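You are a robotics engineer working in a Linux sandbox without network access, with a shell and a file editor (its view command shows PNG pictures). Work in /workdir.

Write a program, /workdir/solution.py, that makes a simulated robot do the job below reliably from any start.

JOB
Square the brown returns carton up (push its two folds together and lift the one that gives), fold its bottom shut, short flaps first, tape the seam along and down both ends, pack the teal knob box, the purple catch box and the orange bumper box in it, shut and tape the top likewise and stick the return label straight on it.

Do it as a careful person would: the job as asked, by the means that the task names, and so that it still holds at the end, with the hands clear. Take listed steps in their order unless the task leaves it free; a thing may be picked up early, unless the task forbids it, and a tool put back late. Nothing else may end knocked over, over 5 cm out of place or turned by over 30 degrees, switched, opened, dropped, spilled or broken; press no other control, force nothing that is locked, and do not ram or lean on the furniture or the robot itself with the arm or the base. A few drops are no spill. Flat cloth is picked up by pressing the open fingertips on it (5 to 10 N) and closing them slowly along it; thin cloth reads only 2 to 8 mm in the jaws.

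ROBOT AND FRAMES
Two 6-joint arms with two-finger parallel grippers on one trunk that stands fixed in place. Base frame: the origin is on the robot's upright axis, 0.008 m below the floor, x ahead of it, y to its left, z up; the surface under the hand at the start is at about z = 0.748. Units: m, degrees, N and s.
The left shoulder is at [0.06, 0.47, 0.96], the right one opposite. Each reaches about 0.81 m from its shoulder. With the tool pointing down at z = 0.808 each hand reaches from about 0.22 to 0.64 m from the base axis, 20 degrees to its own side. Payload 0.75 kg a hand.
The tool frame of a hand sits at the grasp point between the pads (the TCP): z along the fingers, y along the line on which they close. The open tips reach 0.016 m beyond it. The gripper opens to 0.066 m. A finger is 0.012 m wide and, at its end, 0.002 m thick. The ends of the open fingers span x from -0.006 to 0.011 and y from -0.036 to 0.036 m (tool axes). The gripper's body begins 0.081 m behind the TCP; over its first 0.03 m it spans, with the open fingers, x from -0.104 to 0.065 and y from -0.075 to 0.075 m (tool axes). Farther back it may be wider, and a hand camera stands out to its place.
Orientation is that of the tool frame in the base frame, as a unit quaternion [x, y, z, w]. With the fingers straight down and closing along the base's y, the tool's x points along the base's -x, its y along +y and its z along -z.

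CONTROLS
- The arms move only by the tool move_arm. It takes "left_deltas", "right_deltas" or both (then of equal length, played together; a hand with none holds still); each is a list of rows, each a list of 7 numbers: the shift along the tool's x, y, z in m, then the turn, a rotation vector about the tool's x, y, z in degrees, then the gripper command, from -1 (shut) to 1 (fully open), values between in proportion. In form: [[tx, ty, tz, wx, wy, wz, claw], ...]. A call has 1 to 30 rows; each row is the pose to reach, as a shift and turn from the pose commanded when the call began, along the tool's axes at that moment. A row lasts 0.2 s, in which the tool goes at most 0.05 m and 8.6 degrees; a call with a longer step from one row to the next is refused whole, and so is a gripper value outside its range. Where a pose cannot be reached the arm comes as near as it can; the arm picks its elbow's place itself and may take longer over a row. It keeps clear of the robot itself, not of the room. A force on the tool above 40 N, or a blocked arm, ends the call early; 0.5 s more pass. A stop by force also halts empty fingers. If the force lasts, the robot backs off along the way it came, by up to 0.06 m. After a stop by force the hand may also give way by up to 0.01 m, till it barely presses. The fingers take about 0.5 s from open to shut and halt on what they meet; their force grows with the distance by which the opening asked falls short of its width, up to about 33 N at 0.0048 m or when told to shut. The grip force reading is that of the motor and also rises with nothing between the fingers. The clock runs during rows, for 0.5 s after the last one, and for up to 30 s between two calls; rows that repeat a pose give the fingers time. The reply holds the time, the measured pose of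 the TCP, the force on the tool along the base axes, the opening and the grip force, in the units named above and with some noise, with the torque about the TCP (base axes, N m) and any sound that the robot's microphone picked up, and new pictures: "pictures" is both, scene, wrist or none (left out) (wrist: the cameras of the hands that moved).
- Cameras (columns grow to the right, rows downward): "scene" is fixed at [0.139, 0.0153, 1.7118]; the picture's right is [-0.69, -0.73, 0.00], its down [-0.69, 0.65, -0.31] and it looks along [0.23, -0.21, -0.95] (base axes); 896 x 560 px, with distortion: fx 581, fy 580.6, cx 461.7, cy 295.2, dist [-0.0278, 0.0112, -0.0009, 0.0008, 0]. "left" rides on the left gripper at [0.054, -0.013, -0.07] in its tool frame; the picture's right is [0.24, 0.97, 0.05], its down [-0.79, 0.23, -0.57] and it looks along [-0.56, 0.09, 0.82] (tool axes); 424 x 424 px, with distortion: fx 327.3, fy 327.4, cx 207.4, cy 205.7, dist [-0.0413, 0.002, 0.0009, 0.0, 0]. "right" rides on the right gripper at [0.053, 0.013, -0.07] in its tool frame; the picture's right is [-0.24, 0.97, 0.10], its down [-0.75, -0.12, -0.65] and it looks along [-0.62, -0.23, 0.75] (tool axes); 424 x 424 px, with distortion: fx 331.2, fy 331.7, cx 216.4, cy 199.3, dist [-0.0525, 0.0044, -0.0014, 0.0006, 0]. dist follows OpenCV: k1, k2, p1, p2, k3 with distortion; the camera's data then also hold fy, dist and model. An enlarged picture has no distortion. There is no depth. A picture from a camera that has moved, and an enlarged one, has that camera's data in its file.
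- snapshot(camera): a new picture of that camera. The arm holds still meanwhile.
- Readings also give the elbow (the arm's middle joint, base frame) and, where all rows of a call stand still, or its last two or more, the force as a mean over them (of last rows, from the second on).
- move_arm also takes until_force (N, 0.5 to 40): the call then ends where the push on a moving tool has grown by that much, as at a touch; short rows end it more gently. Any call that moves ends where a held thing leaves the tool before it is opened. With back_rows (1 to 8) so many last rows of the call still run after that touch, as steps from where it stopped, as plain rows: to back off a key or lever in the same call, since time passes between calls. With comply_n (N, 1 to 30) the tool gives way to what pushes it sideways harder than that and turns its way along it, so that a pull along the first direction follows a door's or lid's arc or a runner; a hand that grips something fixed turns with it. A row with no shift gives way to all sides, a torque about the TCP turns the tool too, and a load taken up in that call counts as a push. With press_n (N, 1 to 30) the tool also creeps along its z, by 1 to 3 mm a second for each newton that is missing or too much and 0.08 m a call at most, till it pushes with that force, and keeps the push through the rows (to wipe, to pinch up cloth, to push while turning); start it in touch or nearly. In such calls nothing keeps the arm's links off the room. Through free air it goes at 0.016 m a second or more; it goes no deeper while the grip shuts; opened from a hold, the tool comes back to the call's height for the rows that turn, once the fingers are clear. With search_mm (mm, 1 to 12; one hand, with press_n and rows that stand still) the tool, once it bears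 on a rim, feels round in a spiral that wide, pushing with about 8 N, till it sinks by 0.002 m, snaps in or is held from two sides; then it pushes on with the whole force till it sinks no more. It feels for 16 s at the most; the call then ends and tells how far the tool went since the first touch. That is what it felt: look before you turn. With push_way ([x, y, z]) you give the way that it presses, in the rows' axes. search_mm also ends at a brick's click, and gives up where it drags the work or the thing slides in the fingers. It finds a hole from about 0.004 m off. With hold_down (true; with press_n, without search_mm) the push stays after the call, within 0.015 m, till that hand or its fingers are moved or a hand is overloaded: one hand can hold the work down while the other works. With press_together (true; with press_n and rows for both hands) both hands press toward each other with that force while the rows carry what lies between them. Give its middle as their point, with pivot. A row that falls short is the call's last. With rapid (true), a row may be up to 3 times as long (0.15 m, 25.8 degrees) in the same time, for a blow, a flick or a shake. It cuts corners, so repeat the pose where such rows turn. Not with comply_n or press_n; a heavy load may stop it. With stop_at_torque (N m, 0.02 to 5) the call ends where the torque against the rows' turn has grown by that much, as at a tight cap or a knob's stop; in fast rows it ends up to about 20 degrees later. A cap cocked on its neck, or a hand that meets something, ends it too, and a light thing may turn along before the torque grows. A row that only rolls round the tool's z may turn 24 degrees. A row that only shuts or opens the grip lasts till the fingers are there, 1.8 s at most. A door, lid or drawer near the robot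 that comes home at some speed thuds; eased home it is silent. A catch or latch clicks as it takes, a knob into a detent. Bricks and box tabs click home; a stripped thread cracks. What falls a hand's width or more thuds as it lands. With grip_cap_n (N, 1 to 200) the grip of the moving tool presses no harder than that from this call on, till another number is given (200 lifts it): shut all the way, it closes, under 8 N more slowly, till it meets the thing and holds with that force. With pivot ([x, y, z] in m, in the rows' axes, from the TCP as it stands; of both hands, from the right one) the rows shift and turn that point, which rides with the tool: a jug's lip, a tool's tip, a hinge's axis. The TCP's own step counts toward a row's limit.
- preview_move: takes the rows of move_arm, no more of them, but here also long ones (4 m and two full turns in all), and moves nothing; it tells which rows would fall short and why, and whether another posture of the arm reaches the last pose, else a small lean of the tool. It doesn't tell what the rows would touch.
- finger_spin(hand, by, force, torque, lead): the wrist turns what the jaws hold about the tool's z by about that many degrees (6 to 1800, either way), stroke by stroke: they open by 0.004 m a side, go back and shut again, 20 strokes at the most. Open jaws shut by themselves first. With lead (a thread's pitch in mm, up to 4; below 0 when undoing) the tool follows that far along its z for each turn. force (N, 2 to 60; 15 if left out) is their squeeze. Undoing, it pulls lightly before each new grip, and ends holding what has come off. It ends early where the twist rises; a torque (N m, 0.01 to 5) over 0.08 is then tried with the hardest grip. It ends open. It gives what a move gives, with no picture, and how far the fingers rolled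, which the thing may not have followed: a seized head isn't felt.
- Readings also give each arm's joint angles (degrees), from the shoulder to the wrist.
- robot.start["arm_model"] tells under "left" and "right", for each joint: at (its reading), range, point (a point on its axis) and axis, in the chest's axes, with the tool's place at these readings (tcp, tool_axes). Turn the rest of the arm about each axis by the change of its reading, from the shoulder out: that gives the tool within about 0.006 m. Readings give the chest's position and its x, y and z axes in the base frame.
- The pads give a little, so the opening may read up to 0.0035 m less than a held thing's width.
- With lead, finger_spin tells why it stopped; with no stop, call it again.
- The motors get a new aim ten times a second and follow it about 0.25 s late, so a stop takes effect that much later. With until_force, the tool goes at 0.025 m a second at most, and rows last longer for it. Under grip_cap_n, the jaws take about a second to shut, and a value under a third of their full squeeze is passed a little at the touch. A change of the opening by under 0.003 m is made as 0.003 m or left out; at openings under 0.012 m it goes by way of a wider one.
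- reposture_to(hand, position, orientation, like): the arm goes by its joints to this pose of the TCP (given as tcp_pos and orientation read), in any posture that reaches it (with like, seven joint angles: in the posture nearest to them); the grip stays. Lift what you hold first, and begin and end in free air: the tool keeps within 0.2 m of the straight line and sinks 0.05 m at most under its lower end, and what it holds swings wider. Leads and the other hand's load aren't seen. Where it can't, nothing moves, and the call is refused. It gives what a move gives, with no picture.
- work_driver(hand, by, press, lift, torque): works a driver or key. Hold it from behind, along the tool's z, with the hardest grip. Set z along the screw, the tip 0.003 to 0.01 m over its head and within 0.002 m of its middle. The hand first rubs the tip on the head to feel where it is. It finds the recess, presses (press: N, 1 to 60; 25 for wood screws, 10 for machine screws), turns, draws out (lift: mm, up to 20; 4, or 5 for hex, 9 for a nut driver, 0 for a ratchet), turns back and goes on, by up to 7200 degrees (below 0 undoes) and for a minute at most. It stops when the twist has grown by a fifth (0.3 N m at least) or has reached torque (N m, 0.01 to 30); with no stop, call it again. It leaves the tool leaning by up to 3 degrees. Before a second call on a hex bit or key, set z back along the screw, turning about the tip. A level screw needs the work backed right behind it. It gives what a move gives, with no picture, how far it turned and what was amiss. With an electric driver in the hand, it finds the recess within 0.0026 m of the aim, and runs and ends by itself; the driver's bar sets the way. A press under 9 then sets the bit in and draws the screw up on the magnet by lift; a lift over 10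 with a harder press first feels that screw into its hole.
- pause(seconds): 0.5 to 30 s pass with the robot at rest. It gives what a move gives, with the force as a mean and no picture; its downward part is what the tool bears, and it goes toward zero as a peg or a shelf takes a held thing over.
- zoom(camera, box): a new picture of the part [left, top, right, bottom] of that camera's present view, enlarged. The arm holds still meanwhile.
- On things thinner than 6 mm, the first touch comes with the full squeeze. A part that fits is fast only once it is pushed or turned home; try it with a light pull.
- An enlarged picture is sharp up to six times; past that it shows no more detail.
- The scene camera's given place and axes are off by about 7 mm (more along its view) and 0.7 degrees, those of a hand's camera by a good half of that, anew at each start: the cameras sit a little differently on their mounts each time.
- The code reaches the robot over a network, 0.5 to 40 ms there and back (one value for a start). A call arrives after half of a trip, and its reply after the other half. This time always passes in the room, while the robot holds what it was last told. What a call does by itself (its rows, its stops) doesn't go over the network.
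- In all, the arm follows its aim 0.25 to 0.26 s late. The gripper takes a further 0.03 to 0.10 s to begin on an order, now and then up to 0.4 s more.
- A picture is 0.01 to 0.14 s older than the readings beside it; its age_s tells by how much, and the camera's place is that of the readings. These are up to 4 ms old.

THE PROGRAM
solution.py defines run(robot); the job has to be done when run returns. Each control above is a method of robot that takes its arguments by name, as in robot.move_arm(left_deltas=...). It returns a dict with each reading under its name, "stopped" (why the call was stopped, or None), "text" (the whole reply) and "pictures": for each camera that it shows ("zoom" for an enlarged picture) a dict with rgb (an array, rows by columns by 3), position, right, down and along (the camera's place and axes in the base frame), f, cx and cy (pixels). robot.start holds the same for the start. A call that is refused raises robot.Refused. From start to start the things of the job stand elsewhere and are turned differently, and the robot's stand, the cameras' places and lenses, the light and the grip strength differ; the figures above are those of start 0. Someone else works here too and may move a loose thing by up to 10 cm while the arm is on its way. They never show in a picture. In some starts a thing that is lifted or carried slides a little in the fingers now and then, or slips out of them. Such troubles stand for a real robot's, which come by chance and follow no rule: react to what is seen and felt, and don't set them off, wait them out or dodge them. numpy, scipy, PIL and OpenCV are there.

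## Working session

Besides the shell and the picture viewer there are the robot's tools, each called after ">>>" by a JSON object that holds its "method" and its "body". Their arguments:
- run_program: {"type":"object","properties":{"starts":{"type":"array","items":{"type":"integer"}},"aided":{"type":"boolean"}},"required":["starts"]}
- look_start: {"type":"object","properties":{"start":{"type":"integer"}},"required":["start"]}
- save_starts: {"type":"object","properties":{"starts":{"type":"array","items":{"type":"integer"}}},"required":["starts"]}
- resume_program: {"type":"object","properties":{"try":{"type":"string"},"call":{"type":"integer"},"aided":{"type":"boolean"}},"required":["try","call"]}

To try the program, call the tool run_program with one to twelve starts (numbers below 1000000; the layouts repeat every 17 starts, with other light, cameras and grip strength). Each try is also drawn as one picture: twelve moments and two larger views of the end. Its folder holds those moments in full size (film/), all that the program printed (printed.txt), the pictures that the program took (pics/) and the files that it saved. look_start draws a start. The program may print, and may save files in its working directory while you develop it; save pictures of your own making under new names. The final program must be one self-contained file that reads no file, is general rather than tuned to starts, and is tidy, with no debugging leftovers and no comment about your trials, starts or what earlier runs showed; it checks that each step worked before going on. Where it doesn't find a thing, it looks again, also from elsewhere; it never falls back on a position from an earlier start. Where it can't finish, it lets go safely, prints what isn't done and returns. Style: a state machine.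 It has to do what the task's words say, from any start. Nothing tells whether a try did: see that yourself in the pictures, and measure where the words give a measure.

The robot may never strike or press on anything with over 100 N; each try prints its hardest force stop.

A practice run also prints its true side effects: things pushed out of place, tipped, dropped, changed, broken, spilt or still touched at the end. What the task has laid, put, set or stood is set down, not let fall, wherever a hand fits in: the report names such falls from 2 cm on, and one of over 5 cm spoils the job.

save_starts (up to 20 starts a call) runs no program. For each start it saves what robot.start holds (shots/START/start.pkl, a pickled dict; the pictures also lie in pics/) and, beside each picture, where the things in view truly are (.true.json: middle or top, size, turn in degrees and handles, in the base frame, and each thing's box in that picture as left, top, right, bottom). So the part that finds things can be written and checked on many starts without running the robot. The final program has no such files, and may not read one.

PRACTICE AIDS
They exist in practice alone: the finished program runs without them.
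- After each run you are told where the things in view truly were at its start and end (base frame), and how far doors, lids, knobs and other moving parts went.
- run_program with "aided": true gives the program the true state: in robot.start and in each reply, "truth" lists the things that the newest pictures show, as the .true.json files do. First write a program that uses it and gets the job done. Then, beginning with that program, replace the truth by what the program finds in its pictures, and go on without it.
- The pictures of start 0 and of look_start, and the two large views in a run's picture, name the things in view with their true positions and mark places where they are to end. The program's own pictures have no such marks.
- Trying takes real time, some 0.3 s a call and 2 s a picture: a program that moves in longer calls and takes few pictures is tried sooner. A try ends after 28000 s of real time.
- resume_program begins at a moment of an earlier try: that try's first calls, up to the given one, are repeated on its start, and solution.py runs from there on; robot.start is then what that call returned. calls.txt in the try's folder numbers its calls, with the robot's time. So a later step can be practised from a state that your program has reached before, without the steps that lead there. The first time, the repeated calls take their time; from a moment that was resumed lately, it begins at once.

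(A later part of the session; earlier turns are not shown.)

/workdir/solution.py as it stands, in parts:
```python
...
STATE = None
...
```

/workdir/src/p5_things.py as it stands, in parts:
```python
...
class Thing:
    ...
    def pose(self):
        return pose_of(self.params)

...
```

>>> {"method": "run_program", "body": {"starts": [0,8,11,13,14,16], "aided": true}}

```text
start 0: the program ran to its end; ended at 622 s after 319 calls; force stops 0; side effects: w carton back bottom is still touched; picture: runs/079_start0/film.png
truly, at the start (base frame, m): brown returns carton middle [0.357, -0.201, 0.75], turned -76.0 degrees; teal knob box middle [0.276, 0.021, 0.766], turned 25.0 degrees; brown returns carton inside top [0.313, -0.212, 0.826], turned -76.0 degrees; purple catch box middle [0.389, 0.064, 0.765], turned 85.0 degrees; orange bumper box middle [0.256, 0.129, 0.763], turned 48.0 degrees; return label middle [0.53, 0.081, 0.823], turned -108.0 degrees; door panel middle [0.395, 0.228, 0.763], turned 4.0 degrees; door panel middle [0.26, 0.218, 0.763], turned 4.0 degrees; label feeder middle [0.554, 0.073, 0.785], turned -108.0 degrees; brown returns carton front bottom flap middle [0.27, -0.223, 0.75], turned to 0.0 degrees (shut 90.0, open 0.0); brown returns carton left bottom flap middle [0.266, -0.188, 0.756], turned to 0.0 degrees (shut 90.0, open 0.0); brown returns carton left wall middle [0.348, -0.167, 0.756], turned to 2.0 degrees (shut 90.0, open 0.0); brown returns carton back wall middle [0.393, -0.346, 0.759], turned to 178.0 degrees (shut 90.0, open 0.0); brown returns carton back bottom flap middle [0.307, -0.368, 0.759], turned to 0.0 degrees (shut 90.0, open 0.0); brown returns carton left top flap middle [0.43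, -0.146, 0.756], turned to 0.0 degrees (shut 90.0, open 0.0); brown returns carton front top flap middle [0.443, -0.179, 0.75], turned to 0.0 degrees (shut 90.0, open 0.0)
truly, at the end (base frame, m): teal knob box middle [0.275, 0.022, 0.766], turned 26.0 degrees; purple catch box middle [0.39, 0.07, 0.765], turned 82.0 degrees; orange bumper box middle [0.256, 0.129, 0.763], turned 48.0 degrees; return label middle [0.53, 0.081, 0.823], turned -108.0 degrees; brown returns carton back bottom flap middle [0.283, 0.49, 0.992], turned to 90.2 degrees (shut 90.0, open 0.0); brown returns carton back wall middle [0.31, 0.547, 0.999], turned to 91.7 degrees (shut 90.0, open 0.0); brown returns carton front bottom flap middle [0.232, 0.469, 0.938], turned to 90.2 degrees (shut 90.0, open 0.0); brown returns carton right bottom flap middle [0.316, 0.461, 0.924], turned to 89.9 degrees (shut 90.0, open 0.0); brown returns carton left wall middle [0.174, 0.56, 1.005], turned to 88.3 degrees (shut 90.0, open 0.0); brown returns carton right wall middle [0.348, 0.491, 0.883], turned to 88.3 degrees (shut 90.0, open 0.0); brown returns carton back top flap middle [0.316, 0.628, 0.961], turned to 1.4 degrees (shut 90.0, open 0.0); brown returns carton left top flap middle [0.18, 0.637, 0.969], turned to 1.1 degrees (shut 90.0, open 0.0); brown returns carton right top flap middle [0.354, 0.568, 0.847], turned to -0.1 degrees (shut 90.0, open 0.0); plain stile middle [0.362, 0.326, 0.757], turned -176.0 degrees; door panel middle [0.26, 0.218, 0.763], turned 4.0 degrees; door panel middle [0.395, 0.228, 0.763], turned 4.0 degrees
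truly, parts that move: brown returns carton front bottom flap turns from 90 (shut) to 0 (open) degrees: 0 at the start, -2.5 to 90.4 on the way, 90.2 at the end; brown returns carton left bottom flap turns from 90 (shut) to 0 (open) degrees: 0 at the start, 0 to 136.1 on the way, 90 at the end; brown returns carton left wall turns from 90 (shut) to 0 (open) degrees: 2 at the start, 2 to 135 on the way, 88.3 at the end; brown returns carton back wall turns from 90 (shut) to 0 (open) degrees: 178 at the start, 45 to 178 on the way, 91.7 at the end; brown returns carton back bottom flap turns from 90 (shut) to 0 (open) degrees: 0 at the start, -2.8 to 90.4 on the way, 90.2 at the end; brown returns carton left top flap turns from 90 (shut) to 0 (open) degrees: 0 at the start, 0 to 1.2 on the way, 1.1 at the end; brown returns carton front top flap turns from 90 (shut) to 0 (open) degrees: 0 at the start, -2.3 to 7.8 on the way, 0.1 at the end; brown returns carton back top flap turns from 90 (shut) to 0 (open) degrees: 0 at the start, -2.2 to 9.3 on the way, 1.4 at the end

start 8: the program ran to its end; ended at 774 s after 328 calls; force stops 0; side effects: none; picture: runs/079_start8/film.png
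truly, at the start (base frame, m): brown returns carton middle [0.425, -0.079, 0.751], turned -82.0 degrees; teal knob box middle [0.298, 0.101, 0.768], turned -127.0 degrees; brown returns carton inside top [0.381, -0.084, 0.828], turned -82.0 degrees; purple catch box middle [0.426, 0.172, 0.767], turned 122.0 degrees; orange bumper box middle [0.327, 0.226, 0.765], turned 44.0 degrees; return label middle [0.551, 0.173, 0.824], turned -88.0 degrees; brown returns carton left bottom flap middle [0.336, -0.055, 0.757], turned to 0.0 degrees (shut 90.0, open 0.0); brown returns carton front bottom flap middle [0.337, -0.09, 0.751], turned to 0.0 degrees (shut 90.0, open 0.0); brown returns carton left wall middle [0.421, -0.044, 0.757], turned to 2.0 degrees (shut 90.0, open 0.0); brown returns carton back bottom flap middle [0.357, -0.239, 0.76], turned to 0.0 degrees (shut 90.0, open 0.0); door panel middle [0.325, 0.322, 0.764], turned -1.0 degrees; brown returns carton back wall middle [0.445, -0.227, 0.76], turned to 178.0 degrees (shut 90.0, open 0.0); brown returns carton left top flap middle [0.505, -0.033, 0.757], turned to 0.0 degrees (shut 90.0, open 0.0); door panel middle [0.472, 0.317, 0.764], turned 8.0 degrees; brown returns carton front top flap middle [0.513, -0.067, 0.751], turned to 0.0 degrees (shut 90.0, open 0.0); label feeder middle [0.577, 0.174, 0.787], turned -88.0 degrees
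truly, at the end (base frame, m): brown returns carton middle [0.498, -0.262, 0.876], turned 17.0 degrees; teal knob box middle [0.282, 0.15, 0.768], turned 173.0 degrees; brown returns carton inside top [0.475, -0.189, 0.92], turned 17.0 degrees; purple catch box middle [0.426, 0.187, 0.767], turned 121.0 degrees; orange bumper box middle [0.327, 0.226, 0.765], turned 44.0 degrees; return label middle [0.551, 0.173, 0.824], turned -88.0 degrees; door panel middle [0.325, 0.322, 0.764], turned -1.0 degrees; plain stile middle [0.429, 0.44, 0.759], turned -179.0 degrees; red tape gun middle [0.42, -0.404, 0.778], turned -7.0 degrees; locking bar middle [0.287, 0.696, 0.758], turned -86.0 degrees; door panel middle [0.472, 0.317, 0.764], turned 8.0 degrees; brown returns carton left wall middle [0.371, -0.221, 0.876], turned to 88.2 degrees (shut 90.0, open 0.0); brown returns carton left bottom flap middle [0.407, -0.211, 0.918], turned to 96.3 degrees (shut 90.0, open 0.0); brown returns carton front bottom flap middle [0.487, -0.226, 0.926], turned to 90.5 degrees (shut 90.0, open 0.0); brown returns carton left top flap middle [0.371, -0.221, 0.791], turned to 0.9 degrees (shut 90.0, open 0.0)
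truly, parts that move: brown returns carton left bottom flap turns from 90 (shut) to 0 (open) degrees: 0 at the start, 0 to 160.9 on the way, 96.3 at the end; brown returns carton front bottom flap turns from 90 (shut) to 0 (open) degrees: 0 at the start, 0 to 90.8 on the way, 90.5 at the end; brown returns carton left wall turns from 90 (shut) to 0 (open) degrees: 2 at the start, 2 to 135 on the way, 88.2 at the end; brown returns carton back bottom flap turns from 90 (shut) to 0 (open) degrees: 0 at the start, -6.3 to 90.5 on the way, 90.5 at the end; brown returns carton back wall turns from 90 (shut) to 0 (open) degrees: 178 at the start, 45 to 178 on the way, 91.8 at the end; brown returns carton left top flap turns from 90 (shut) to 0 (open) degrees: 0 at the start, 0 to 3.4 on the way, 0.9 at the end; brown returns carton front top flap turns from 90 (shut) to 0 (open) degrees: 0 at the start, -2.1 to 6.2 on the way, 0.4 at the end; brown returns carton right bottom flap turns from 90 (shut) to 0 (open) degrees: -0 at the start, -0 to 160 on the way, 95.1 at the end

start 11: the program ran to its end; ended at 145 s after 70 calls; force stops 0; side effects: none; picture: runs/079_start11/film.png
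truly, at the start (base frame, m): brown returns carton middle [0.408, -0.138, 0.744], turned -84.0 degrees; teal knob box middle [0.297, 0.094, 0.76], turned 6.0 degrees; brown returns carton inside top [0.364, -0.143, 0.821], turned -84.0 degrees; purple catch box middle [0.41, 0.083, 0.759], turned -66.0 degrees; orange bumper box middle [0.362, 0.172, 0.757], turned 0.0 degrees; return label middle [0.521, 0.112, 0.817], turned -82.0 degrees; brown returns carton front bottom flap middle [0.32, -0.148, 0.744], turned to 0.0 degrees (shut 90.0, open 0.0); brown returns carton left bottom flap middle [0.32, -0.112, 0.75], turned to 0.0 degrees (shut 90.0, open 0.0); brown returns carton back bottom flap middle [0.335, -0.297, 0.753], turned to 0.0 degrees (shut 90.0, open 0.0); brown returns carton back wall middle [0.424, -0.287, 0.753], turned to 178.0 degrees (shut 90.0, open 0.0); brown returns carton left wall middle [0.404, -0.103, 0.75], turned to 2.0 degrees (shut 90.0, open 0.0); brown returns carton front top flap middle [0.496, -0.129, 0.744], turned to 0.0 degrees (shut 90.0, open 0.0); brown returns carton left top flap middle [0.489, -0.095, 0.75], turned to 0.0 degrees (shut 90.0, open 0.0); brown returns carton back top flap middle [0.512, -0.278, 0.753], turned to 0.0 degrees (shut 90.0, open 0.0); door panel middle [0.331, 0.259, 0.757], turned -4.0 degrees; door panel middle [0.459, 0.253, 0.757], turned 7.0 degrees
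truly, at the end (base frame, m): teal knob box middle [0.297, 0.094, 0.76], turned 6.0 degrees; brown returns carton inside top [0.364, -0.143, 0.821], turned -84.0 degrees; purple catch box middle [0.411, 0.112, 0.759], turned -126.0 degrees; orange bumper box middle [0.362, 0.172, 0.757], turned 0.0 degrees; return label middle [0.521, 0.112, 0.817], turned -82.0 degrees; plain stile middle [0.408, 0.373, 0.752], turned 177.0 degrees; locking bar middle [0.345, 0.625, 0.751], turned -87.0 degrees; red tape gun middle [0.378, -0.467, 0.771], turned -23.0 degrees; door panel middle [0.331, 0.259, 0.757], turned -4.0 degrees; door panel middle [0.459, 0.253, 0.757], turned 7.0 degrees; brown returns carton back bottom flap middle [0.335, -0.297, 0.753], turned to 0.0 degrees (shut 90.0, open 0.0)
truly, parts that move: brown returns carton front bottom flap turns from 90 (shut) to 0 (open) degrees: 0 at the start, 0 to 0 on the way, 0 at the end; brown returns carton left bottom flap turns from 90 (shut) to 0 (open) degrees: 0 at the start, 0 to 0 on the way, 0 at the end; brown returns carton back bottom flap turns from 90 (shut) to 0 (open) degrees: 0 at the start, 0 to 0 on the way, 0 at the end; brown returns carton back wall turns from 90 (shut) to 0 (open) degrees: 178 at the start, 178 to 178 on the way, 178 at the end; brown returns carton left wall turns from 90 (shut) to 0 (open) degrees: 2 at the start, 2 to 2 on the way, 2 at the end; brown returns carton front top flap turns from 90 (shut) to 0 (open) degrees: 0 at the start, 0 to 0 on the way, 0 at the end; brown returns carton left top flap turns from 90 (shut) to 0 (open) degrees: 0 at the start, 0 to 0 on the way, 0 at the end; brown returns carton back top flap turns from 90 (shut) to 0 (open) degrees: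 0 at the start, 0 to 0 on the way, 0 at the end

start 13: the program ran to its end; ended at 690 s after 301 calls; force stops 0; side effects: none; picture: runs/079_start13/film.png
truly, at the start (base frame, m): brown returns carton middle [0.429, -0.13, 0.74], turned -95.0 degrees; teal knob box middle [0.383, 0.149, 0.757], turned -165.0 degrees; brown returns carton inside top [0.385, -0.127, 0.816], turned -95.0 degrees; purple catch box middle [0.495, 0.078, 0.756], turned -95.0 degrees; orange bumper box middle [0.374, 0.044, 0.754], turned 146.0 degrees; return label middle [0.609, 0.075, 0.813], turned -86.0 degrees; brown returns carton back wall middle [0.417, -0.28, 0.749], turned to 178.0 degrees (shut 90.0, open 0.0); brown returns carton back bottom flap middle [0.328, -0.272, 0.749], turned to 0.0 degrees (shut 90.0, open 0.0); brown returns carton back top flap middle [0.505, -0.287, 0.749], turned to 0.0 degrees (shut 90.0, open 0.0); brown returns carton front bottom flap middle [0.341, -0.123, 0.74], turned to 0.0 degrees (shut 90.0, open 0.0); brown returns carton left wall middle [0.432, -0.096, 0.746], turned to 2.0 degrees (shut 90.0, open 0.0); brown returns carton left bottom flap middle [0.348, -0.088, 0.746], turned to 0.0 degrees (shut 90.0, open 0.0); brown returns carton front top flap middle [0.518, -0.138, 0.74], turned to 0.0 degrees (shut 90.0, open 0.0); brown returns carton left top flap middle [0.517, -0.103, 0.746], turned to 0.0 degrees (shut 90.0, open 0.0); door panel middle [0.387, 0.247, 0.753], turned 9.0 degrees; red tape gun middle [0.494, -0.486, 0.767], turned 47.0 degrees
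truly, at the end (base frame, m): brown returns carton middle [0.317, -0.191, 0.864], turned 7.0 degrees; teal knob box middle [0.383, 0.149, 0.757], turned -165.0 degrees; brown returns carton inside top [0.307, -0.115, 0.909], turned 7.0 degrees; purple catch box middle [0.495, 0.082, 0.756], turned -97.0 degrees; orange bumper box middle [0.406, 0.058, 0.754], turned 177.0 degrees; return label middle [0.609, 0.075, 0.813], turned -86.0 degrees; brown returns carton front bottom flap middle [0.312, -0.154, 0.915], turned to 90.3 degrees (shut 90.0, open 0.0); red tape gun middle [0.492, -0.489, 0.767], turned 50.0 degrees; brown returns carton left bottom flap middle [0.234, -0.124, 0.911], turned to 90.5 degrees (shut 90.0, open 0.0); door panel middle [0.387, 0.247, 0.753], turned 9.0 degrees; brown returns carton left wall middle [0.196, -0.129, 0.864], turned to 89.9 degrees (shut 90.0, open 0.0); plain stile middle [0.508, 0.356, 0.747], turned 179.0 degrees; brown returns carton right bottom flap middle [0.38, -0.106, 0.911], turned to 90.5 degrees (shut 90.0, open 0.0); brown returns carton back bottom flap middle [0.303, -0.077, 0.915], turned to 90.3 degrees (shut 90.0, open 0.0); brown returns carton right wall middle [0.418, -0.101, 0.864], turned to 89.9 degrees (shut 90.0, open 0.0); brown returns carton left top flap middle [0.197, -0.129, 0.779], turned to 1.4 degrees (shut 90.0, open 0.0)
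truly, parts that move: brown returns carton back wall turns from 90 (shut) to 0 (open) degrees: 178 at the start, 45 to 178 on the way, 90.1 at the end; brown returns carton back bottom flap turns from 90 (shut) to 0 (open) degrees: 0 at the start, -5.3 to 90.4 on the way, 90.3 at the end; brown returns carton back top flap turns from 90 (shut) to 0 (open) degrees: 0 at the start, -4.6 to 2 on the way, 1.2 at the end; brown returns carton front bottom flap turns from 90 (shut) to 0 (open) degrees: 0 at the start, -2.5 to 90.5 on the way, 90.3 at the end; brown returns carton left wall turns from 90 (shut) to 0 (open) degrees: 2 at the start, 2 to 135 on the way, 89.9 at the end; brown returns carton left bottom flap turns from 90 (shut) to 0 (open) degrees: 0 at the start, 0 to 135.5 on the way, 90.5 at the end; brown returns carton front top flap turns from 90 (shut) to 0 (open) degrees: 0 at the start, -2.8 to 9.1 on the way, 0.6 at the end; brown returns carton left top flap turns from 90 (shut) to 0 (open) degrees: 0 at the start, 0 to 8.5 on the way, 1.4 at the end

start 14: the program ran to its end; ended at 421 s after 214 calls; force stops 0; side effects: none; picture: runs/079_start14/film.png
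truly, at the start (base frame, m): brown returns carton middle [0.415, -0.106, 0.744], turned -89.0 degrees; teal knob box middle [0.327, 0.061, 0.761], turned -16.0 degrees; brown returns carton inside top [0.371, -0.107, 0.821], turned -89.0 degrees; purple catch box middle [0.414, 0.151, 0.76], turned 84.0 degrees; orange bumper box middle [0.304, 0.163, 0.758], turned -74.0 degrees; return label middle [0.534, 0.127, 0.818], turned -89.0 degrees; brown returns carton left bottom flap middle [0.329, -0.073, 0.751], turned to 0.0 degrees (shut 90.0, open 0.0); brown returns carton front bottom flap middle [0.326, -0.108, 0.744], turned to 0.0 degrees (shut 90.0, open 0.0); brown returns carton left wall middle [0.414, -0.071, 0.751], turned to 2.0 degrees (shut 90.0, open 0.0); brown returns carton back bottom flap middle [0.33, -0.258, 0.753], turned to 0.0 degrees (shut 90.0, open 0.0); brown returns carton back wall middle [0.419, -0.256, 0.753], turned to 178.0 degrees (shut 90.0, open 0.0); brown returns carton left top flap middle [0.499, -0.069, 0.751], turned to 0.0 degrees (shut 90.0, open 0.0); brown returns carton front top flap middle [0.504, -0.104, 0.744], turned to 0.0 degrees (shut 90.0, open 0.0); brown returns carton back top flap middle [0.508, -0.254, 0.753], turned to 0.0 degrees (shut 90.0, open 0.0); door panel middle [0.32, 0.292, 0.758], turned 1.0 degrees; door panel middle [0.456, 0.295, 0.758], turned 1.0 degrees
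truly, at the end (base frame, m): brown returns carton middle [0.404, -0.294, 0.869], turned -35.0 degrees; teal knob box middle [0.297, 0.077, 0.761], turned 13.0 degrees; brown returns carton inside top [0.448, -0.231, 0.914], turned -35.0 degrees; purple catch box middle [0.414, 0.151, 0.76], turned 84.0 degrees; orange bumper box middle [0.304, 0.163, 0.758], turned -74.0 degrees; return label middle [0.534, 0.127, 0.818], turned -89.0 degrees; brown returns carton front bottom flap middle [0.42, -0.271, 0.946], turned to 46.4 degrees (shut 90.0, open 0.0); red tape gun middle [0.451, -0.482, 0.772], turned 63.0 degrees; brown returns carton left bottom flap middle [0.388, -0.189, 0.916], turned to 90.1 degrees (shut 90.0, open 0.0); brown returns carton right bottom flap middle [0.509, -0.274, 0.913], turned to 94.1 degrees (shut 90.0, open 0.0); brown returns carton front top flap middle [0.405, -0.293, 0.78], turned to 1.4 degrees (shut 90.0, open 0.0); plain stile middle [0.427, 0.394, 0.752], turned -179.0 degrees; door panel middle [0.32, 0.292, 0.758], turned 1.0 degrees; brown returns carton back bottom flap middle [0.477, -0.191, 0.946], turned to 46.5 degrees (shut 90.0, open 0.0); brown returns carton left wall middle [0.357, -0.167, 0.869], turned to 89.9 degrees (shut 90.0, open 0.0); door panel middle [0.456, 0.295, 0.758], turned 1.0 degrees
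truly, parts that move: brown returns carton left bottom flap turns from 90 (shut) to 0 (open) degrees: 0 at the start, 0 to 134.3 on the way, 90.1 at the end; brown returns carton front bottom flap turns from 90 (shut) to 0 (open) degrees: 0 at the start, 0 to 90.6 on the way, 46.4 at the end; brown returns carton left wall turns from 90 (shut) to 0 (open) degrees: 2 at the start, 2 to 135 on the way, 89.9 at the end; brown returns carton back bottom flap turns from 90 (shut) to 0 (open) degrees: 0 at the start, -4.3 to 90.4 on the way, 46.5 at the end; brown returns carton back wall turns from 90 (shut) to 0 (open) degrees: 178 at the start, 45 to 178 on the way, 90.1 at the end; brown returns carton left top flap turns from 90 (shut) to 0 (open) degrees: 0 at the start, 0 to 1.3 on the way, 1.2 at the end; brown returns carton front top flap turns from 90 (shut) to 0 (open) degrees: 0 at the start, -2.3 to 1.5 on the way, 1.4 at the end; brown returns carton back top flap turns from 90 (shut) to 0 (open) degrees: 0 at the start, -3.1 to 11.8 on the way, 1.4 at the end

start 16: the program ran to its end; ended at 465 s after 251 calls; force stops 0; side effects: none; picture: runs/079_start16/film.png
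truly, at the start (base frame, m): brown returns carton middle [0.386, -0.131, 0.734], turned -92.0 degrees; teal knob box middle [0.36, 0.196, 0.751], turned -174.0 degrees; brown returns carton inside top [0.341, -0.129, 0.81], turned -92.0 degrees; purple catch box middle [0.487, 0.065, 0.75], turned -75.0 degrees; orange bumper box middle [0.358, 0.101, 0.748], turned -2.0 degrees; return label middle [0.621, 0.108, 0.807], turned -99.0 degrees; brown returns carton left bottom flap middle [0.302, -0.093, 0.74], turned to 0.0 degrees (shut 90.0, open 0.0); brown returns carton front bottom flap middle [0.297, -0.128, 0.734], turned to 0.0 degrees (shut 90.0, open 0.0); brown returns carton left wall middle [0.387, -0.096, 0.74], turned to 2.0 degrees (shut 90.0, open 0.0); brown returns carton back bottom flap middle [0.293, -0.278, 0.743], turned to 0.0 degrees (shut 90.0, open 0.0); brown returns carton back wall middle [0.381, -0.281, 0.743], turned to 178.0 degrees (shut 90.0, open 0.0); door panel middle [0.386, 0.292, 0.747], turned -2.0 degrees; brown returns carton left top flap middle [0.472, -0.098, 0.74], turned to 0.0 degrees (shut 90.0, open 0.0); brown returns carton front top flap middle [0.475, -0.133, 0.734], turned to 0.0 degrees (shut 90.0, open 0.0); brown returns carton back top flap middle [0.47, -0.283, 0.743], turned to 0.0 degrees (shut 90.0, open 0.0); door panel middle [0.556, 0.287, 0.747], turned -14.0 degrees
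truly, at the end (base frame, m): brown returns carton middle [0.417, -0.304, 0.858], turned -34.0 degrees; teal knob box middle [0.36, 0.196, 0.751], turned -174.0 degrees; brown returns carton inside top [0.46, -0.24, 0.903], turned -34.0 degrees; purple catch box middle [0.488, 0.064, 0.75], turned -15.0 degrees; orange bumper box middle [0.358, 0.101, 0.748], turned -2.0 degrees; return label middle [0.621, 0.108, 0.807], turned -99.0 degrees; brown returns carton front bottom flap middle [0.432, -0.281, 0.935], turned to 46.4 degrees (shut 90.0, open 0.0); brown returns carton left bottom flap middle [0.401, -0.201, 0.905], turned to 90.5 degrees (shut 90.0, open 0.0); brown returns carton right bottom flap middle [0.523, -0.282, 0.905], turned to 90.9 degrees (shut 90.0, open 0.0); brown returns carton front top flap middle [0.418, -0.302, 0.77], turned to 3.3 degrees (shut 90.0, open 0.0); red tape gun middle [0.462, -0.461, 0.761], turned -3.0 degrees; brown returns carton left wall middle [0.37, -0.178, 0.858], turned to 88.2 degrees (shut 90.0, open 0.0); door panel middle [0.386, 0.292, 0.747], turned -2.0 degrees; brown returns carton back bottom flap middle [0.492, -0.202, 0.936], turned to 46.2 degrees (shut 90.0, open 0.0); plain stile middle [0.5, 0.387, 0.741], turned 178.0 degrees; brown returns carton left top flap middle [0.37, -0.178, 0.774], turned to -0.2 degrees (shut 90.0, open 0.0)
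truly, parts that move: brown returns carton left bottom flap turns from 90 (shut) to 0 (open) degrees: 0 at the start, -0.7 to 133.4 on the way, 90.5 at the end; brown returns carton front bottom flap turns from 90 (shut) to 0 (open) degrees: 0 at the start, -2.3 to 90.4 on the way, 46.4 at the end; brown returns carton left wall turns from 90 (shut) to 0 (open) degrees: 2 at the start, 2 to 135 on the way, 88.2 at the end; brown returns carton back bottom flap turns from 90 (shut) to 0 (open) degrees: 0 at the start, -7.5 to 90.4 on the way, 46.2 at the end; brown returns carton back wall turns from 90 (shut) to 0 (open) degrees: 178 at the start, 45 to 178 on the way, 91.8 at the end; brown returns carton left top flap turns from 90 (shut) to 0 (open) degrees: 0 at the start, -0.2 to 0 on the way, -0.2 at the end; brown returns carton front top flap turns from 90 (shut) to 0 (open) degrees: 0 at the start, 0 to 11.2 on the way, 3.3 at the end; brown returns carton back top flap turns from 90 (shut) to 0 (open) degrees: 0 at the start, -2.3 to 2.1 on the way, 0.8 at the end
```

```bash
cd /workdir; cat L P; for s in 0 8 11 13 14 16; do echo "--- $s"; grep "FAIL\|STATE" runs/079_start$s/log.txt | grep -v RECOVER | sed 's/==== STATE //; s/Setback//' | cut -c1-150 | awk '/FAIL/{printf "\n%s\n",$0; next}{printf "%s ",$0}' | head -9; echo; done
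```

```text
#!/bin/bash
# L [from-state] [start] : logs of the last run
N=$(ls runs | tail -1 | cut -d_ -f1); for R in runs/${N}_start${2:-*}; do echo "## $R"; sed -n "/${1:-.}/,\$p" $R/log.txt | cut -c1-${W:-210}; done
#!/usr/bin/env python3
# P run cols width call...   montage of pictures by call number
import sys,glob,subprocess,re
R=sorted(glob.glob(f'runs/{sys.argv[1]}*'))[-1] if '_' in sys.argv[1] else sorted(glob.glob(f'runs/*_start{sys.argv[1]}'))[-1]
calls=[int(l.split()[0]) for l in open(R+'/calls.txt') if re.search('snapshot|zoom',l)]
F=sorted(f for f in glob.glob(R+'/pics/*.png') if '/000_' not in f); M=dict(zip(calls[::-1],F[::-1]))
subprocess.run(['./mont.py','v/a.jpg',*sys.argv[2:4],*[M[int(c)] for c in sys.argv[4:]]])
--- 0
[0 0] SURVEY [28 44] MAKE_ROOM [28 44] OPEN_UP 
[40 89] FAIL pop_open<open_up ('the carton has not opened')
[49 97] MAKE_ROOM [49 97] OPEN_UP 
[61 117] FAIL pop_open<open_up ('the carton has not opened')
[71 126] MAKE_ROOM [71 126] OPEN_UP 
[83 148] FAIL pop_open<open_up ('the carton has not opened')
[93 157] MAKE_ROOM [93 157] OPEN_UP [105 176] SQUARE [122 218] SET_IN_PLACE [137 264] SET_IN_PLACE [151 303] SET_IN_PLACE [151 303] FOLD_SHORT [188 377] FOLD_LONG [216 424] TAKE_GUN 
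[219 435] FAIL travel<approach<grip_gun<take_gun ('a move fell short')
[228 443] TAKE_GUN [235 460] TAPE 

--- 8
[0 0] SURVEY [28 44] MAKE_ROOM [56 127] OPEN_UP [68 144] SQUARE [85 186] SET_IN_PLACE [100 231] SET_IN_PLACE [100 231] FOLD_SHORT 
[132 296] FAIL go<crease_flap<fold_short ('the move was stopped: stopped in row 19 (right hand): the held thing left the tool; the commanded pose is n
[142 306] FOLD_SHORT 
[158 340] FAIL go<crease_flap<fold_short ('the move was stopped: stopped in row 20 (right hand): the held thing left the tool; the commanded pose is n
[168 350] FOLD_SHORT [202 423] FOLD_LONG [238 488] TAKE_GUN [246 509] TAPE [279 597] RETURN_GUN [285 610] TURN_OVER 
[286 619] FAIL travel<approach<turn_over<turn_over ('the move was stopped: stopped in row 9 (left hand): the arm was blocked; the commanded pose is no
[295 628] TURN_OVER 
[295 628] FAIL nearest_stand<turning_spot<turn_over ('there is no good place for the carton')
[304 664] TURN_OVER 

--- 11
[0 0] SURVEY [28 44] MAKE_ROOM 
[44 108] FAIL travel<watch<look<approach<drag_flat<make_room ("a place is beyond the left arm's reach")
[49 113] MAKE_ROOM 
[49 113] FAIL travel<approach<drag_flat<make_room ("a place is beyond the right arm's reach")
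[54 120] MAKE_ROOM 
[54 120] FAIL travel<approach<drag_flat<make_room ("a place is beyond the right arm's reach")
[59 127] MAKE_ROOM 
[59 127] FAIL travel<approach<drag_flat<make_room ("a place is beyond the right arm's reach")
[64 133] MAKE_ROOM 

--- 13
[0 0] SURVEY [28 44] MAKE_ROOM [46 108] OPEN_UP [58 127] SQUARE [75 170] SET_IN_PLACE [90 209] SET_IN_PLACE [104 239] SET_IN_PLACE [104 239] FOLD_SHORT [141 313] FOLD_LONG 
[169 359] FAIL fold_long ('a long flap has sprung back')
[178 367] FOLD_LONG [194 393] TAKE_GUN [201 408] TAPE [235 496] RETURN_GUN [242 511] TURN_OVER 
[259 537] FAIL travel<approach<turn_over<turn_over ("a place is beyond the right arm's reach")
[268 545] TURN_OVER 
[268 545] FAIL nearest_stand<turning_spot<turn_over ('there is no good place for the carton')
[277 581] TURN_OVER 
[277 581] FAIL nearest_stand<turning_spot<turn_over ('there is no good place for the carton')
[286 617] TURN_OVER 

--- 14
[0 0] SURVEY [28 44] MAKE_ROOM [44 104] OPEN_UP [56 122] SQUARE [73 165] SET_IN_PLACE [88 209] SET_IN_PLACE [88 209] FOLD_SHORT 
[104 241] FAIL go<crease_flap<fold_short ('the move was stopped: stopped in row 25 (right hand): the held thing left the tool; the commanded pose is n
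[114 252] FOLD_SHORT [135 296] FOLD_LONG [163 342] TAKE_GUN [170 361] TAPE 
[172 370] FAIL travel<approach<tape_seam<tape ("a place is beyond the left arm's reach")
[179 377] TAPE 
[180 380] FAIL travel<approach<tape_seam<tape ("a place is beyond the left arm's reach")
[187 384] TAPE 
[188 386] FAIL travel<approach<tape_seam<tape ("a place is beyond the left arm's reach")
[195 391] TAPE 

--- 16
[0 0] SURVEY [28 44] MAKE_ROOM [39 90] OPEN_UP [51 108] SQUARE [68 150] SET_IN_PLACE 
[79 186] FAIL grip<carry_by_flap<set_in_place ('a move fell short')
[88 194] SET_IN_PLACE [102 231] SET_IN_PLACE [102 231] FOLD_SHORT 
[118 262] FAIL go<crease_flap<fold_short ('the move was stopped: stopped in row 19 (right hand): the held thing left the tool; the commanded pose is n
[128 272] FOLD_SHORT [149 316] FOLD_LONG 
[177 362] FAIL fold_long ('a long flap has sprung back')
[186 370] FOLD_LONG [202 397] TAKE_GUN [209 412] TAPE 
[210 418] FAIL travel<approach<tape_seam<tape ("a place is beyond the left arm's reach")
[217 425] TAPE 
```

```bash
cd /workdir && cat > G <<'EOF'
#!/bin/bash
# G start from to : log lines by call number (last run of that start, or NNN_startK)
R=$(ls -d runs/*_start$1 runs/$1 2>/dev/null | tail -1); awk -F'[][ ]' -v a=$2 -v b=$3 '$2>=a && $2<=b' $R/log.txt | grep -v "PRINT" | sed 's/==== STATE/==/; s/Setback//; s/; the commanded pose.*//; s/\([^0-9]\)0\./\1./g; s/, / /g' | cut -c1-${W:-190}
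EOF
chmod +x G; ./G 0 28 104; ./G 0 216 300
```

```text
[28 44] calib (99 17 80 39 113 33 64 60 46 41 64 34 24 31 115 134 63) .338 (.001 -.005 -.007 .875 .168 -.119) [array([-.016 -.104 -.117 -.692 -.634 -2.583]) array([-.2    .07  -.158 -.537  .
[28 44] find flat carton (.358 -.204 -76 .748 1.000) .469 | [.357 -.201 .75] -76.0
[28 44] find tape gun (.534 -.562 21 .748 1.000) .529 | [.535 -.559 .777] 21.0
[28 44] find return label (.531 .078 -18 .748 1.000) .578 | [.53 .081 .823] -108.0
[28 44] find leaflet (.582 -.251 5 .748 1.000) .457
[28 44] find teal knob box (.278 .019 25 .748 .972) .679 | [.276 .021 .766] 25.0
[28 44] find purple catch box (.390 .062 84 .748 .978) .739 | [.389 .064 .765] 85.0
[28 44] find orange bumper box (.257 .128 48 .748 .977) .668 | [.256 .129 .763] 48.0
[28 44] edge .196
[28 44] == MAKE_ROOM
[28 44] drag (0 0)
[28 44] == OPEN_UP
[32 74] find flat carton (.358 -.202 -76 .748 1.000) .376 | [.357 -.201 .75] -76.0
[34 78] T [-4,5,-1] [-2,0,-3] | LW=2 [.357 -.2 .75] y-76.0 t0
[36 81] T [-9,-10,3] [-17,39,7] | LW=2 [.356 -.207 .75] y-76.0 t0
[38 84] T [-10,-7,-1] [-13,24,0] | LW=2 [.357 -.208 .75] y-76.0 t0
[40 89] T [0,1,2] [0,-1,0] | LW=2 [.357 -.214 .75] y-74.0 t0
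[40 89] FAIL pop_open<open_up ('the carton has not opened')
[41 89] T | LW=2 [.357 -.214 .75] y-74.0 t0
[41 89] == RECOVER
[49 97] carton (.356 -.215 -75 .748 3 0 0 0 0) .389 | LW=2 [.357 -.214 .75] y-74.0 t0
[49 97] find flat carton (.357 -.216 -74 .748 1.000) .472 | [.357 -.214 .75] -74.0
[49 97] == MAKE_ROOM
[49 97] drag (0 0)
[49 97] == OPEN_UP
[53 102] find flat carton (.358 -.215 -75 .748 1.000) .411 | [.357 -.214 .75] -74.0
[55 106] T [-1,6,-1] [-2,0,-2] | LW=2 [.357 -.213 .75] y-74.0 t0
[57 109] T [-7,-8,2] [-16,41,6] | LW=2 [.354 -.219 .751] y-73.0 t1
[59 111] T [-9,-4,-1] [-12,26,0] | LW=2 [.355 -.22 .75] y-73.0 t0
[61 117] T [0,1,0] [-1,-1,0] | LW=2 [.366 -.247 .75] y-73.0 t0
[61 117] FAIL pop_open<open_up ('the carton has not opened')
[62 117] T | LW=2 [.366 -.247 .75] y-73.0 t0
[62 117] == RECOVER
[71 126] carton (.365 -.249 -73 .748 2 0 0 0 0) .389 | LW=2 [.366 -.247 .75] y-73.0 t0
[71 126] find flat carton (.366 -.250 -73 .748 1.000) .495 | [.366 -.247 .75] -73.0
[71 126] == MAKE_ROOM
[71 126] drag (0 0)
[71 126] == OPEN_UP
[75 133] find flat carton (.366 -.249 -73 .748 1.000) .399 | [.366 -.247 .75] -73.0
[77 137] T [-1,5,-1] [-2,-1,-3] | LW=2 [.366 -.247 .75] y-73.0 t0
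[79 139] T [-7,-5,2] [-17,43,3] | LW=2 [.362 -.249 .753] y-71.0 t2
[81 142] T [-9,-2,-1] [-12,26,-2] | LW=2 [.362 -.25 .75] y-70.0 t0
[83 148] T [2,1,1] [1,-2,1] | LW=2 [.37 -.268 .75] y-71.0 t0
[83 148] FAIL pop_open<open_up ('the carton has not opened')
[84 148] T | LW=2 [.37 -.268 .75] y-71.0 t0
[84 148] == RECOVER
[93 157] carton (.369 -.269 -71 .748 2 0 0 0 0) .411 | LW=2 [.37 -.268 .75] y-71.0 t0
[93 157] find flat carton (.370 -.269 -71 .748 1.000) .448 | [.37 -.268 .75] -71.0
[93 157] == MAKE_ROOM
[93 157] drag (0 0)
[93 157] == OPEN_UP
[97 163] find flat carton (.371 -.272 -71 .748 1.000) .42 | [.37 -.268 .75] -71.0
[99 166] T [-1,5,-1] [0,0,-1] | LW=2 [.37 -.268 .75] y-71.0 t0
[101 169] T [1,1,-1] [-12,-1,-1] | LW=2 [.37 -.268 .75] y-71.0 t0
[103 172] T [0,2,-1] [-7,5,2] | LW=31 [.37 -.265 .75] y-71.0 t0
[216 424] carton (.349 -.160 -31 .748 88 91 48 91 47) .337 | BB=46 FB=46 LB=91 LW=88 RB=91 [.307 -.223 .874] y-30.0 t90
[216 424] == TAKE_GUN
[218 434]   !! {'right hand out of reach approached as far as the arm can': "row 19 (row 19: the arm can't take that pose from this posture; short by .004 m and 1.0 degrees)"}
[219 435] FAIL travel<approach<grip_gun<take_gun ('a move fell short')
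[220 435] T | BB=46 FB=46 RB=91 [.307 -.223 .874] y-30.0 t90
[220 435] == RECOVER
[228 443] carton (.349 -.160 -31 .748 87 97 47 59 47) .331 | BB=46 FB=46 LB=91 LW=88 RB=91 [.307 -.223 .874] y-30.0 t90
[228 443] == TAKE_GUN
[232 454] find tape gun (.533 -.562 21 .748 1.000) .478 | [.535 -.559 .777] 21.0
[235 460] == TAPE
[240 473] carton (.346 -.158 -31 .748 88 96 48 59 47) .342 | BB=46 FB=46 LB=91 LW=88 RB=91 [.307 -.223 .874] y-30.0 t90
[242 477] carton (.349 -.159 -30 .748 88 96 90 59 89) .364 | BB=90 BT=2 FB=90 LB=91 LW=88 RB=91 [.308 -.222 .874] y-30.0 t90
[244 481]   bear .00664
[244 481] off (0 0 0) .0231
[245 486]   !! {'heard': 'rip rip rip'}
[246 486] T [-3,0,0] [-9,6,1] | BB=90 FB=90 LB=91 LW=88 RB=91 [.308 -.222 .874] y-30.0 t90
[247 488] rips 3
[249 491]   bear -.000928
[249 491] off (0 0 0) .0216
[250 497]   !! {'heard': 'rip rip rip'}
[251 497] T [-3,0,0] [1,-5,1] | BB=90 FB=90 LB=91 LW=88 RB=91 [.308 -.222 .874] y-30.0 t90
[252 498] rips 3
[258 518]   bear .00243
[258 518] off (0 0 0) .0218
[259 525]   !! {'heard': 'rip rip rip rip'}
[260 531]   !! {'heard': 'rip rip rip rip'}
[261 531] T [-5,4,-4] [1,0,-2] | BB=90 BT=2 FB=90 LB=91 LW=88 RB=91 [.305 -.217 .874] y-32.0 t90
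[262 532] rips 8
[264 536]   bear .000132
[264 536] off (0 0 0) .0218
[266 540] T [1,7,-4] [-3,-5,7] | BB=90 BT=6 FB=90 LB=91 LW=88 RB=91 [.315 -.215 .874] y-30.0 t90
[267 545] rips 0
[267 545] FAIL tape_seam<tape ('the tape has not taken')
[268 545] T | BB=90 BT=6 FB=90 LB=91 LW=88 RB=91 [.315 -.216 .874] y-30.0 t90
[268 545] == RECOVER
[273 555]   !! {'heard': 'snap thud'}
[275 555] carton (.421 -.115 -24 .748 87 96 90 59 89) .344 | BB=90 FB=90 LB=90 LW=88 RB=90 [.388 -.183 .874] y-24.0 t90
[275 555] == TAPE
[279 562] carton (.421 -.115 -24 .748 88 96 90 59 89) .268 | BB=90 FB=90 LB=90 LW=88 RB=90 [.388 -.183 .874] y-24.0 t90
[281 567] carton (.422 -.117 -24 .748 88 96 90 59 90) .29 | BB=90 FB=90 LB=90 LW=88 RB=90 [.388 -.183 .874] y-24.0 t90
[283 570]   bear .0153
[283 570] off (0 0 0) .0239
[285 574] T [-3,3,-3] [14,-9,5] | BB=90 FB=90 LB=90 LW=88 RB=90 [.388 -.183 .874] y-24.0 t90
[286 579] rips 0
[286 579] FAIL tape_seam<tape ('the tape has not taken')
[287 579] T | BB=90 FB=90 LB=90 LW=88 RB=90 [.388 -.183 .874] y-24.0 t90
[287 579] == RECOVER
[295 590] carton (.408 -.134 -15 .748 87 96 90 59 90) .0781 | BB=90 FB=90 LB=90 LW=88 RB=90 [.282 .131 .903] y-73.0 t34
[295 590] FAIL find_carton<recover ('the carton was not found')
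[296 590] T | BB=90 FB=90 LB=90 LW=88 RB=90 [.282 .131 .903] y-73.0 t34
[296 590] == RECOVER
```

```bash
cd /workdir && sed -n '262,296p' runs/079_start0/calls.txt | cut -c1-70 | tr '\n' ';'; ./P 079_start0 3 520 261 266 268 285 287 296
```

```text
262 532.4 s move_arm;263 534.5 s move_arm;264 536.1 s move_arm;265 540.2 s move_arm;266 540.2 s zoom;267 544.8 s move_arm;268 544.8 s zoom;269 545.6 s reposture_to;270 546.9 s move_arm;271 547.7 s reposture_to;272 549.8 s move_arm;273 555.0 s move_arm;274 555.0 s zoom;275 555.0 s snapshot;276 557.6 s move_arm;277 562.2 s move_arm;278 562.2 s zoom;279 562.2 s snapshot;280 566.6 s move_arm;281 566.6 s zoom;282 568.8 s move_arm;283 570.3 s move_arm;284 574.4 s move_arm;285 574.4 s zoom;286 579.0 s move_arm;287 579.0 s zoom;288 579.8 s reposture_to;289 581.1 s move_arm;290 581.9 s reposture_to;291 584.0 s move_arm;292 585.4 s move_arm;293 589.6 s move_arm;294 589.7 s zoom;295 589.7 s snapshot;296 590.4 s zoom;
```

View /workdir/v/a.jpg

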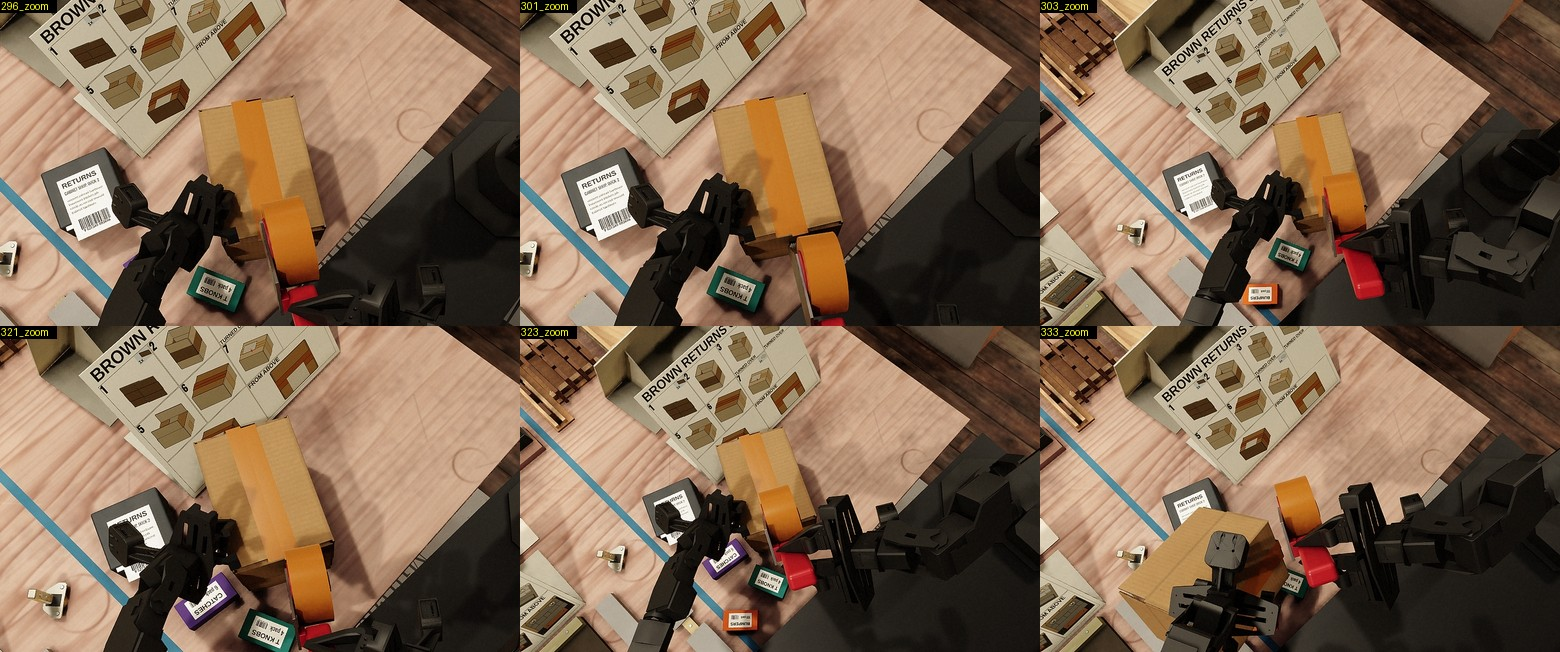

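```bash
cd /workdir && export W=150; ./G 8 56 68; ./G 8 246 295 | grep -v "off\|!!"; echo; ./G 13 50 58; ./G 13 201 268 | grep -v "off\|!!"; grep -h "snap\|thud" runs/079_start{8,13}/log.txt
```

```text
[56 127] == OPEN_UP
[60 131] find flat carton (.401 -.040 -83 .750 1.000) .341 | [.403 -.041 .751] -83.0
[62 135] T [0,4,-2] [-2,0,-2] | LW=2 [.403 -.041 .751] y-83.0 t0
[64 137] T [1,3,-2] [-4,6,-3] | LW=2 [.403 -.036 .751] y-83.0 t0
[66 140] T [2,1,-1] [-2,7,2] | LW=32 [.405 -.037 .751] y-83.0 t0
[68 144] T [1,1,-1] [-1,-2,-3] | LW=78 [.405 -.038 .752] y-83.0 t0
[68 144] == SQUARE
[246 509] == TAPE
[250 522] carton (.389 -.198 -25 .750 85 98 49 98 47) .244 | BB=47 FB=46 LB=96 LW=88 RB=96 [.355 -.267 .876] y-26.0 t90
[252 526] carton (.386 -.196 -26 .750 87 98 91 98 90) .348 | BB=90 FB=90 LB=96 LW=88 RB=96 [.355 -.267 .876] y-26.0 t90
[254 530]   bear .00694
[256 535] T [2,2,1] [-8,4,-4] | BB=90 FB=90 LB=96 LW=88 RB=96 [.353 -.266 .878] y-26.0 t90
[257 536] rips 3
[259 539]   bear -.00363
[260 540]   bear 6.02e-05
[262 546] T [1,2,0] [0,-3,0] | BB=90 FB=91 FT=3 LB=104 LW=88 RB=96 [.354 -.269 .876] y-26.0 t90
[263 547] rips 4
[269 567]   bear .00037
[272 580] T [-2,4,-4] [0,0,-2] | BB=90 FB=91 LB=101 LW=88 RB=96 [.355 -.266 .876] y-26.0 t90
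[273 582] rips 9
[275 585]   bear .000374
[277 589] T [4,8,-5] [-2,-3,7] | BB=90 BT=6 FB=91 LB=100 LW=88 RB=96 [.363 -.263 .876] y-25.0 t90
[278 594] rips 3
[279 597] == RETURN_GUN
[285 610] find tape gun (.420 -.402 -7 .750 1.000) .517 | [.42 -.404 .778] -7.0
[285 610] == TURN_OVER
[285 610] spot (.420 -.185 -67) .61
[286 619] FAIL travel<approach<turn_over<turn_over ('the move was stopped: stopped in row 9 (left hand): the arm was blocked
[287 619] T | BB=90 FB=90 LB=96 LW=88 RB=95 [.498 -.262 .876] y17.0 t90
[287 619] == RECOVER
[295 628] carton (.477 -.186 17 .750 88 98 91 98 90) .28 | BB=90 FB=90 LB=96 LW=88 RB=95 [.498 -.262 .876] y17.0 t90
[295 628] == TURN_OVER
[295 628] spot (.477 -.186 17) -4.06
[295 628] FAIL nearest_stand<turning_spot<turn_over ('there is no good place for the carton')

[50 113] find flat carton (.419 -.132 -95 .737 1.000) .329 | [.42 -.13 .74] -95.0
[52 118] T [-1,4,-1] [-2,0,-2] | LW=2 [.421 -.131 .74] y-95.0 t0
[54 120] T [4,4,0] [-9,5,0] | LW=3 [.421 -.128 .74] y-97.0 t0
[56 123] T [4,3,0] [-4,4,1] | LW=31 [.422 -.129 .74] y-97.0 t0
[58 127] T [2,4,0] [0,-4,-1] | LW=78 [.423 -.129 .741] y-95.0 t0
[58 127] == SQUARE
[201 408] == TAPE
[206 421] carton (.395 -.177 -36 .737 90 89 47 60 48) .243 | BB=46 FB=46 FT=2 LB=90 LW=90 RB=89 [.351 -.24 .864] y-36.0 t90
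[208 425] carton (.395 -.177 -36 .737 90 89 89 59 91) .278 | BB=90 FB=90 FT=2 LB=90 LW=90 RB=90 [.351 -.24 .864] y-36.0 t90
[210 429]   bear .0077
[212 434] T [-1,2,3] [-7,7,-4] | BB=90 FB=90 FT=2 LB=90 LW=90 RB=90 [.346 -.238 .868] y-36.0 t90
[213 435] rips 2
[215 438]   bear .000393
[217 444] T [-1,2,2] [1,-3,0] | BB=90 FB=90 FT=3 LB=93 LW=90 RB=92 [.349 -.241 .864] y-36.0 t90
[218 445] rips 4
[224 465]   bear .0035
[225 466]   bear .000214
[228 479] T [-2,4,-3] [2,0,-2] | BB=90 FB=90 LB=92 LW=90 RB=92 [.35 -.239 .864] y-36.0 t90
[229 480] rips 7
[231 484]   bear -.000798
[233 488] T [-1,4,-3] [-4,-3,6] | BB=90 FB=90 LB=92 LW=90 RB=92 [.351 -.238 .864] y-36.0 t90
[234 492] rips 3
[235 496] == RETURN_GUN
[242 511] find tape gun (.492 -.489 50 .737 1.000) .504 | [.492 -.489 .767] 50.0
[242 511] == TURN_OVER
[242 511] spot (.465 -.185 -55) .61
[247 523] carton (.326 -.038 -3 .737 95 89 89 59 91) .11 | BB=90 FB=90 LB=90 LW=90 RB=90 [.317 -.191 .864] y7.0 t90
[251 531] carton (.285 -.208 -80 .737 88 89 89 59 91) .106 | BB=90 FB=90 LB=90 LW=90 RB=90 [.317 -.191 .864] y7.0 t90
[255 534] carton (.345 -.145 -83 .737 90 89 89 59 91) .0805 | BB=90 FB=90 LB=90 LW=90 RB=90 [.317 -.191 .864] y7.0 t90
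[259 537] carton (.307 -.115 7 .737 90 89 89 59 91) .295 | BB=90 FB=90 LB=90 LW=90 RB=90 [.317 -.191 .864] y7.0 t90
[259 537] reach right (26 73 11 65 122 -72)
[259 537] FAIL travel<approach<turn_over<turn_over ("a place is beyond the right arm's reach")
[260 537] T | BB=90 FB=90 LB=90 LW=90 RB=90 [.317 -.191 .864] y7.0 t90
[260 537] == RECOVER
[268 545] carton (.307 -.116 7 .737 90 89 89 59 91) .331 | BB=90 FB=90 LB=90 LW=90 RB=90 [.317 -.191 .864] y7.0 t90
[268 545] == TURN_OVER
[268 545] spot (.300 -.110 -55) -3.99
[268 545] FAIL nearest_stand<turning_spot<turn_over ('there is no good place for the carton')
[278 594]   !! {'heard': 'snap'}
[234 492]   !! {'heard': 'snap'}
```

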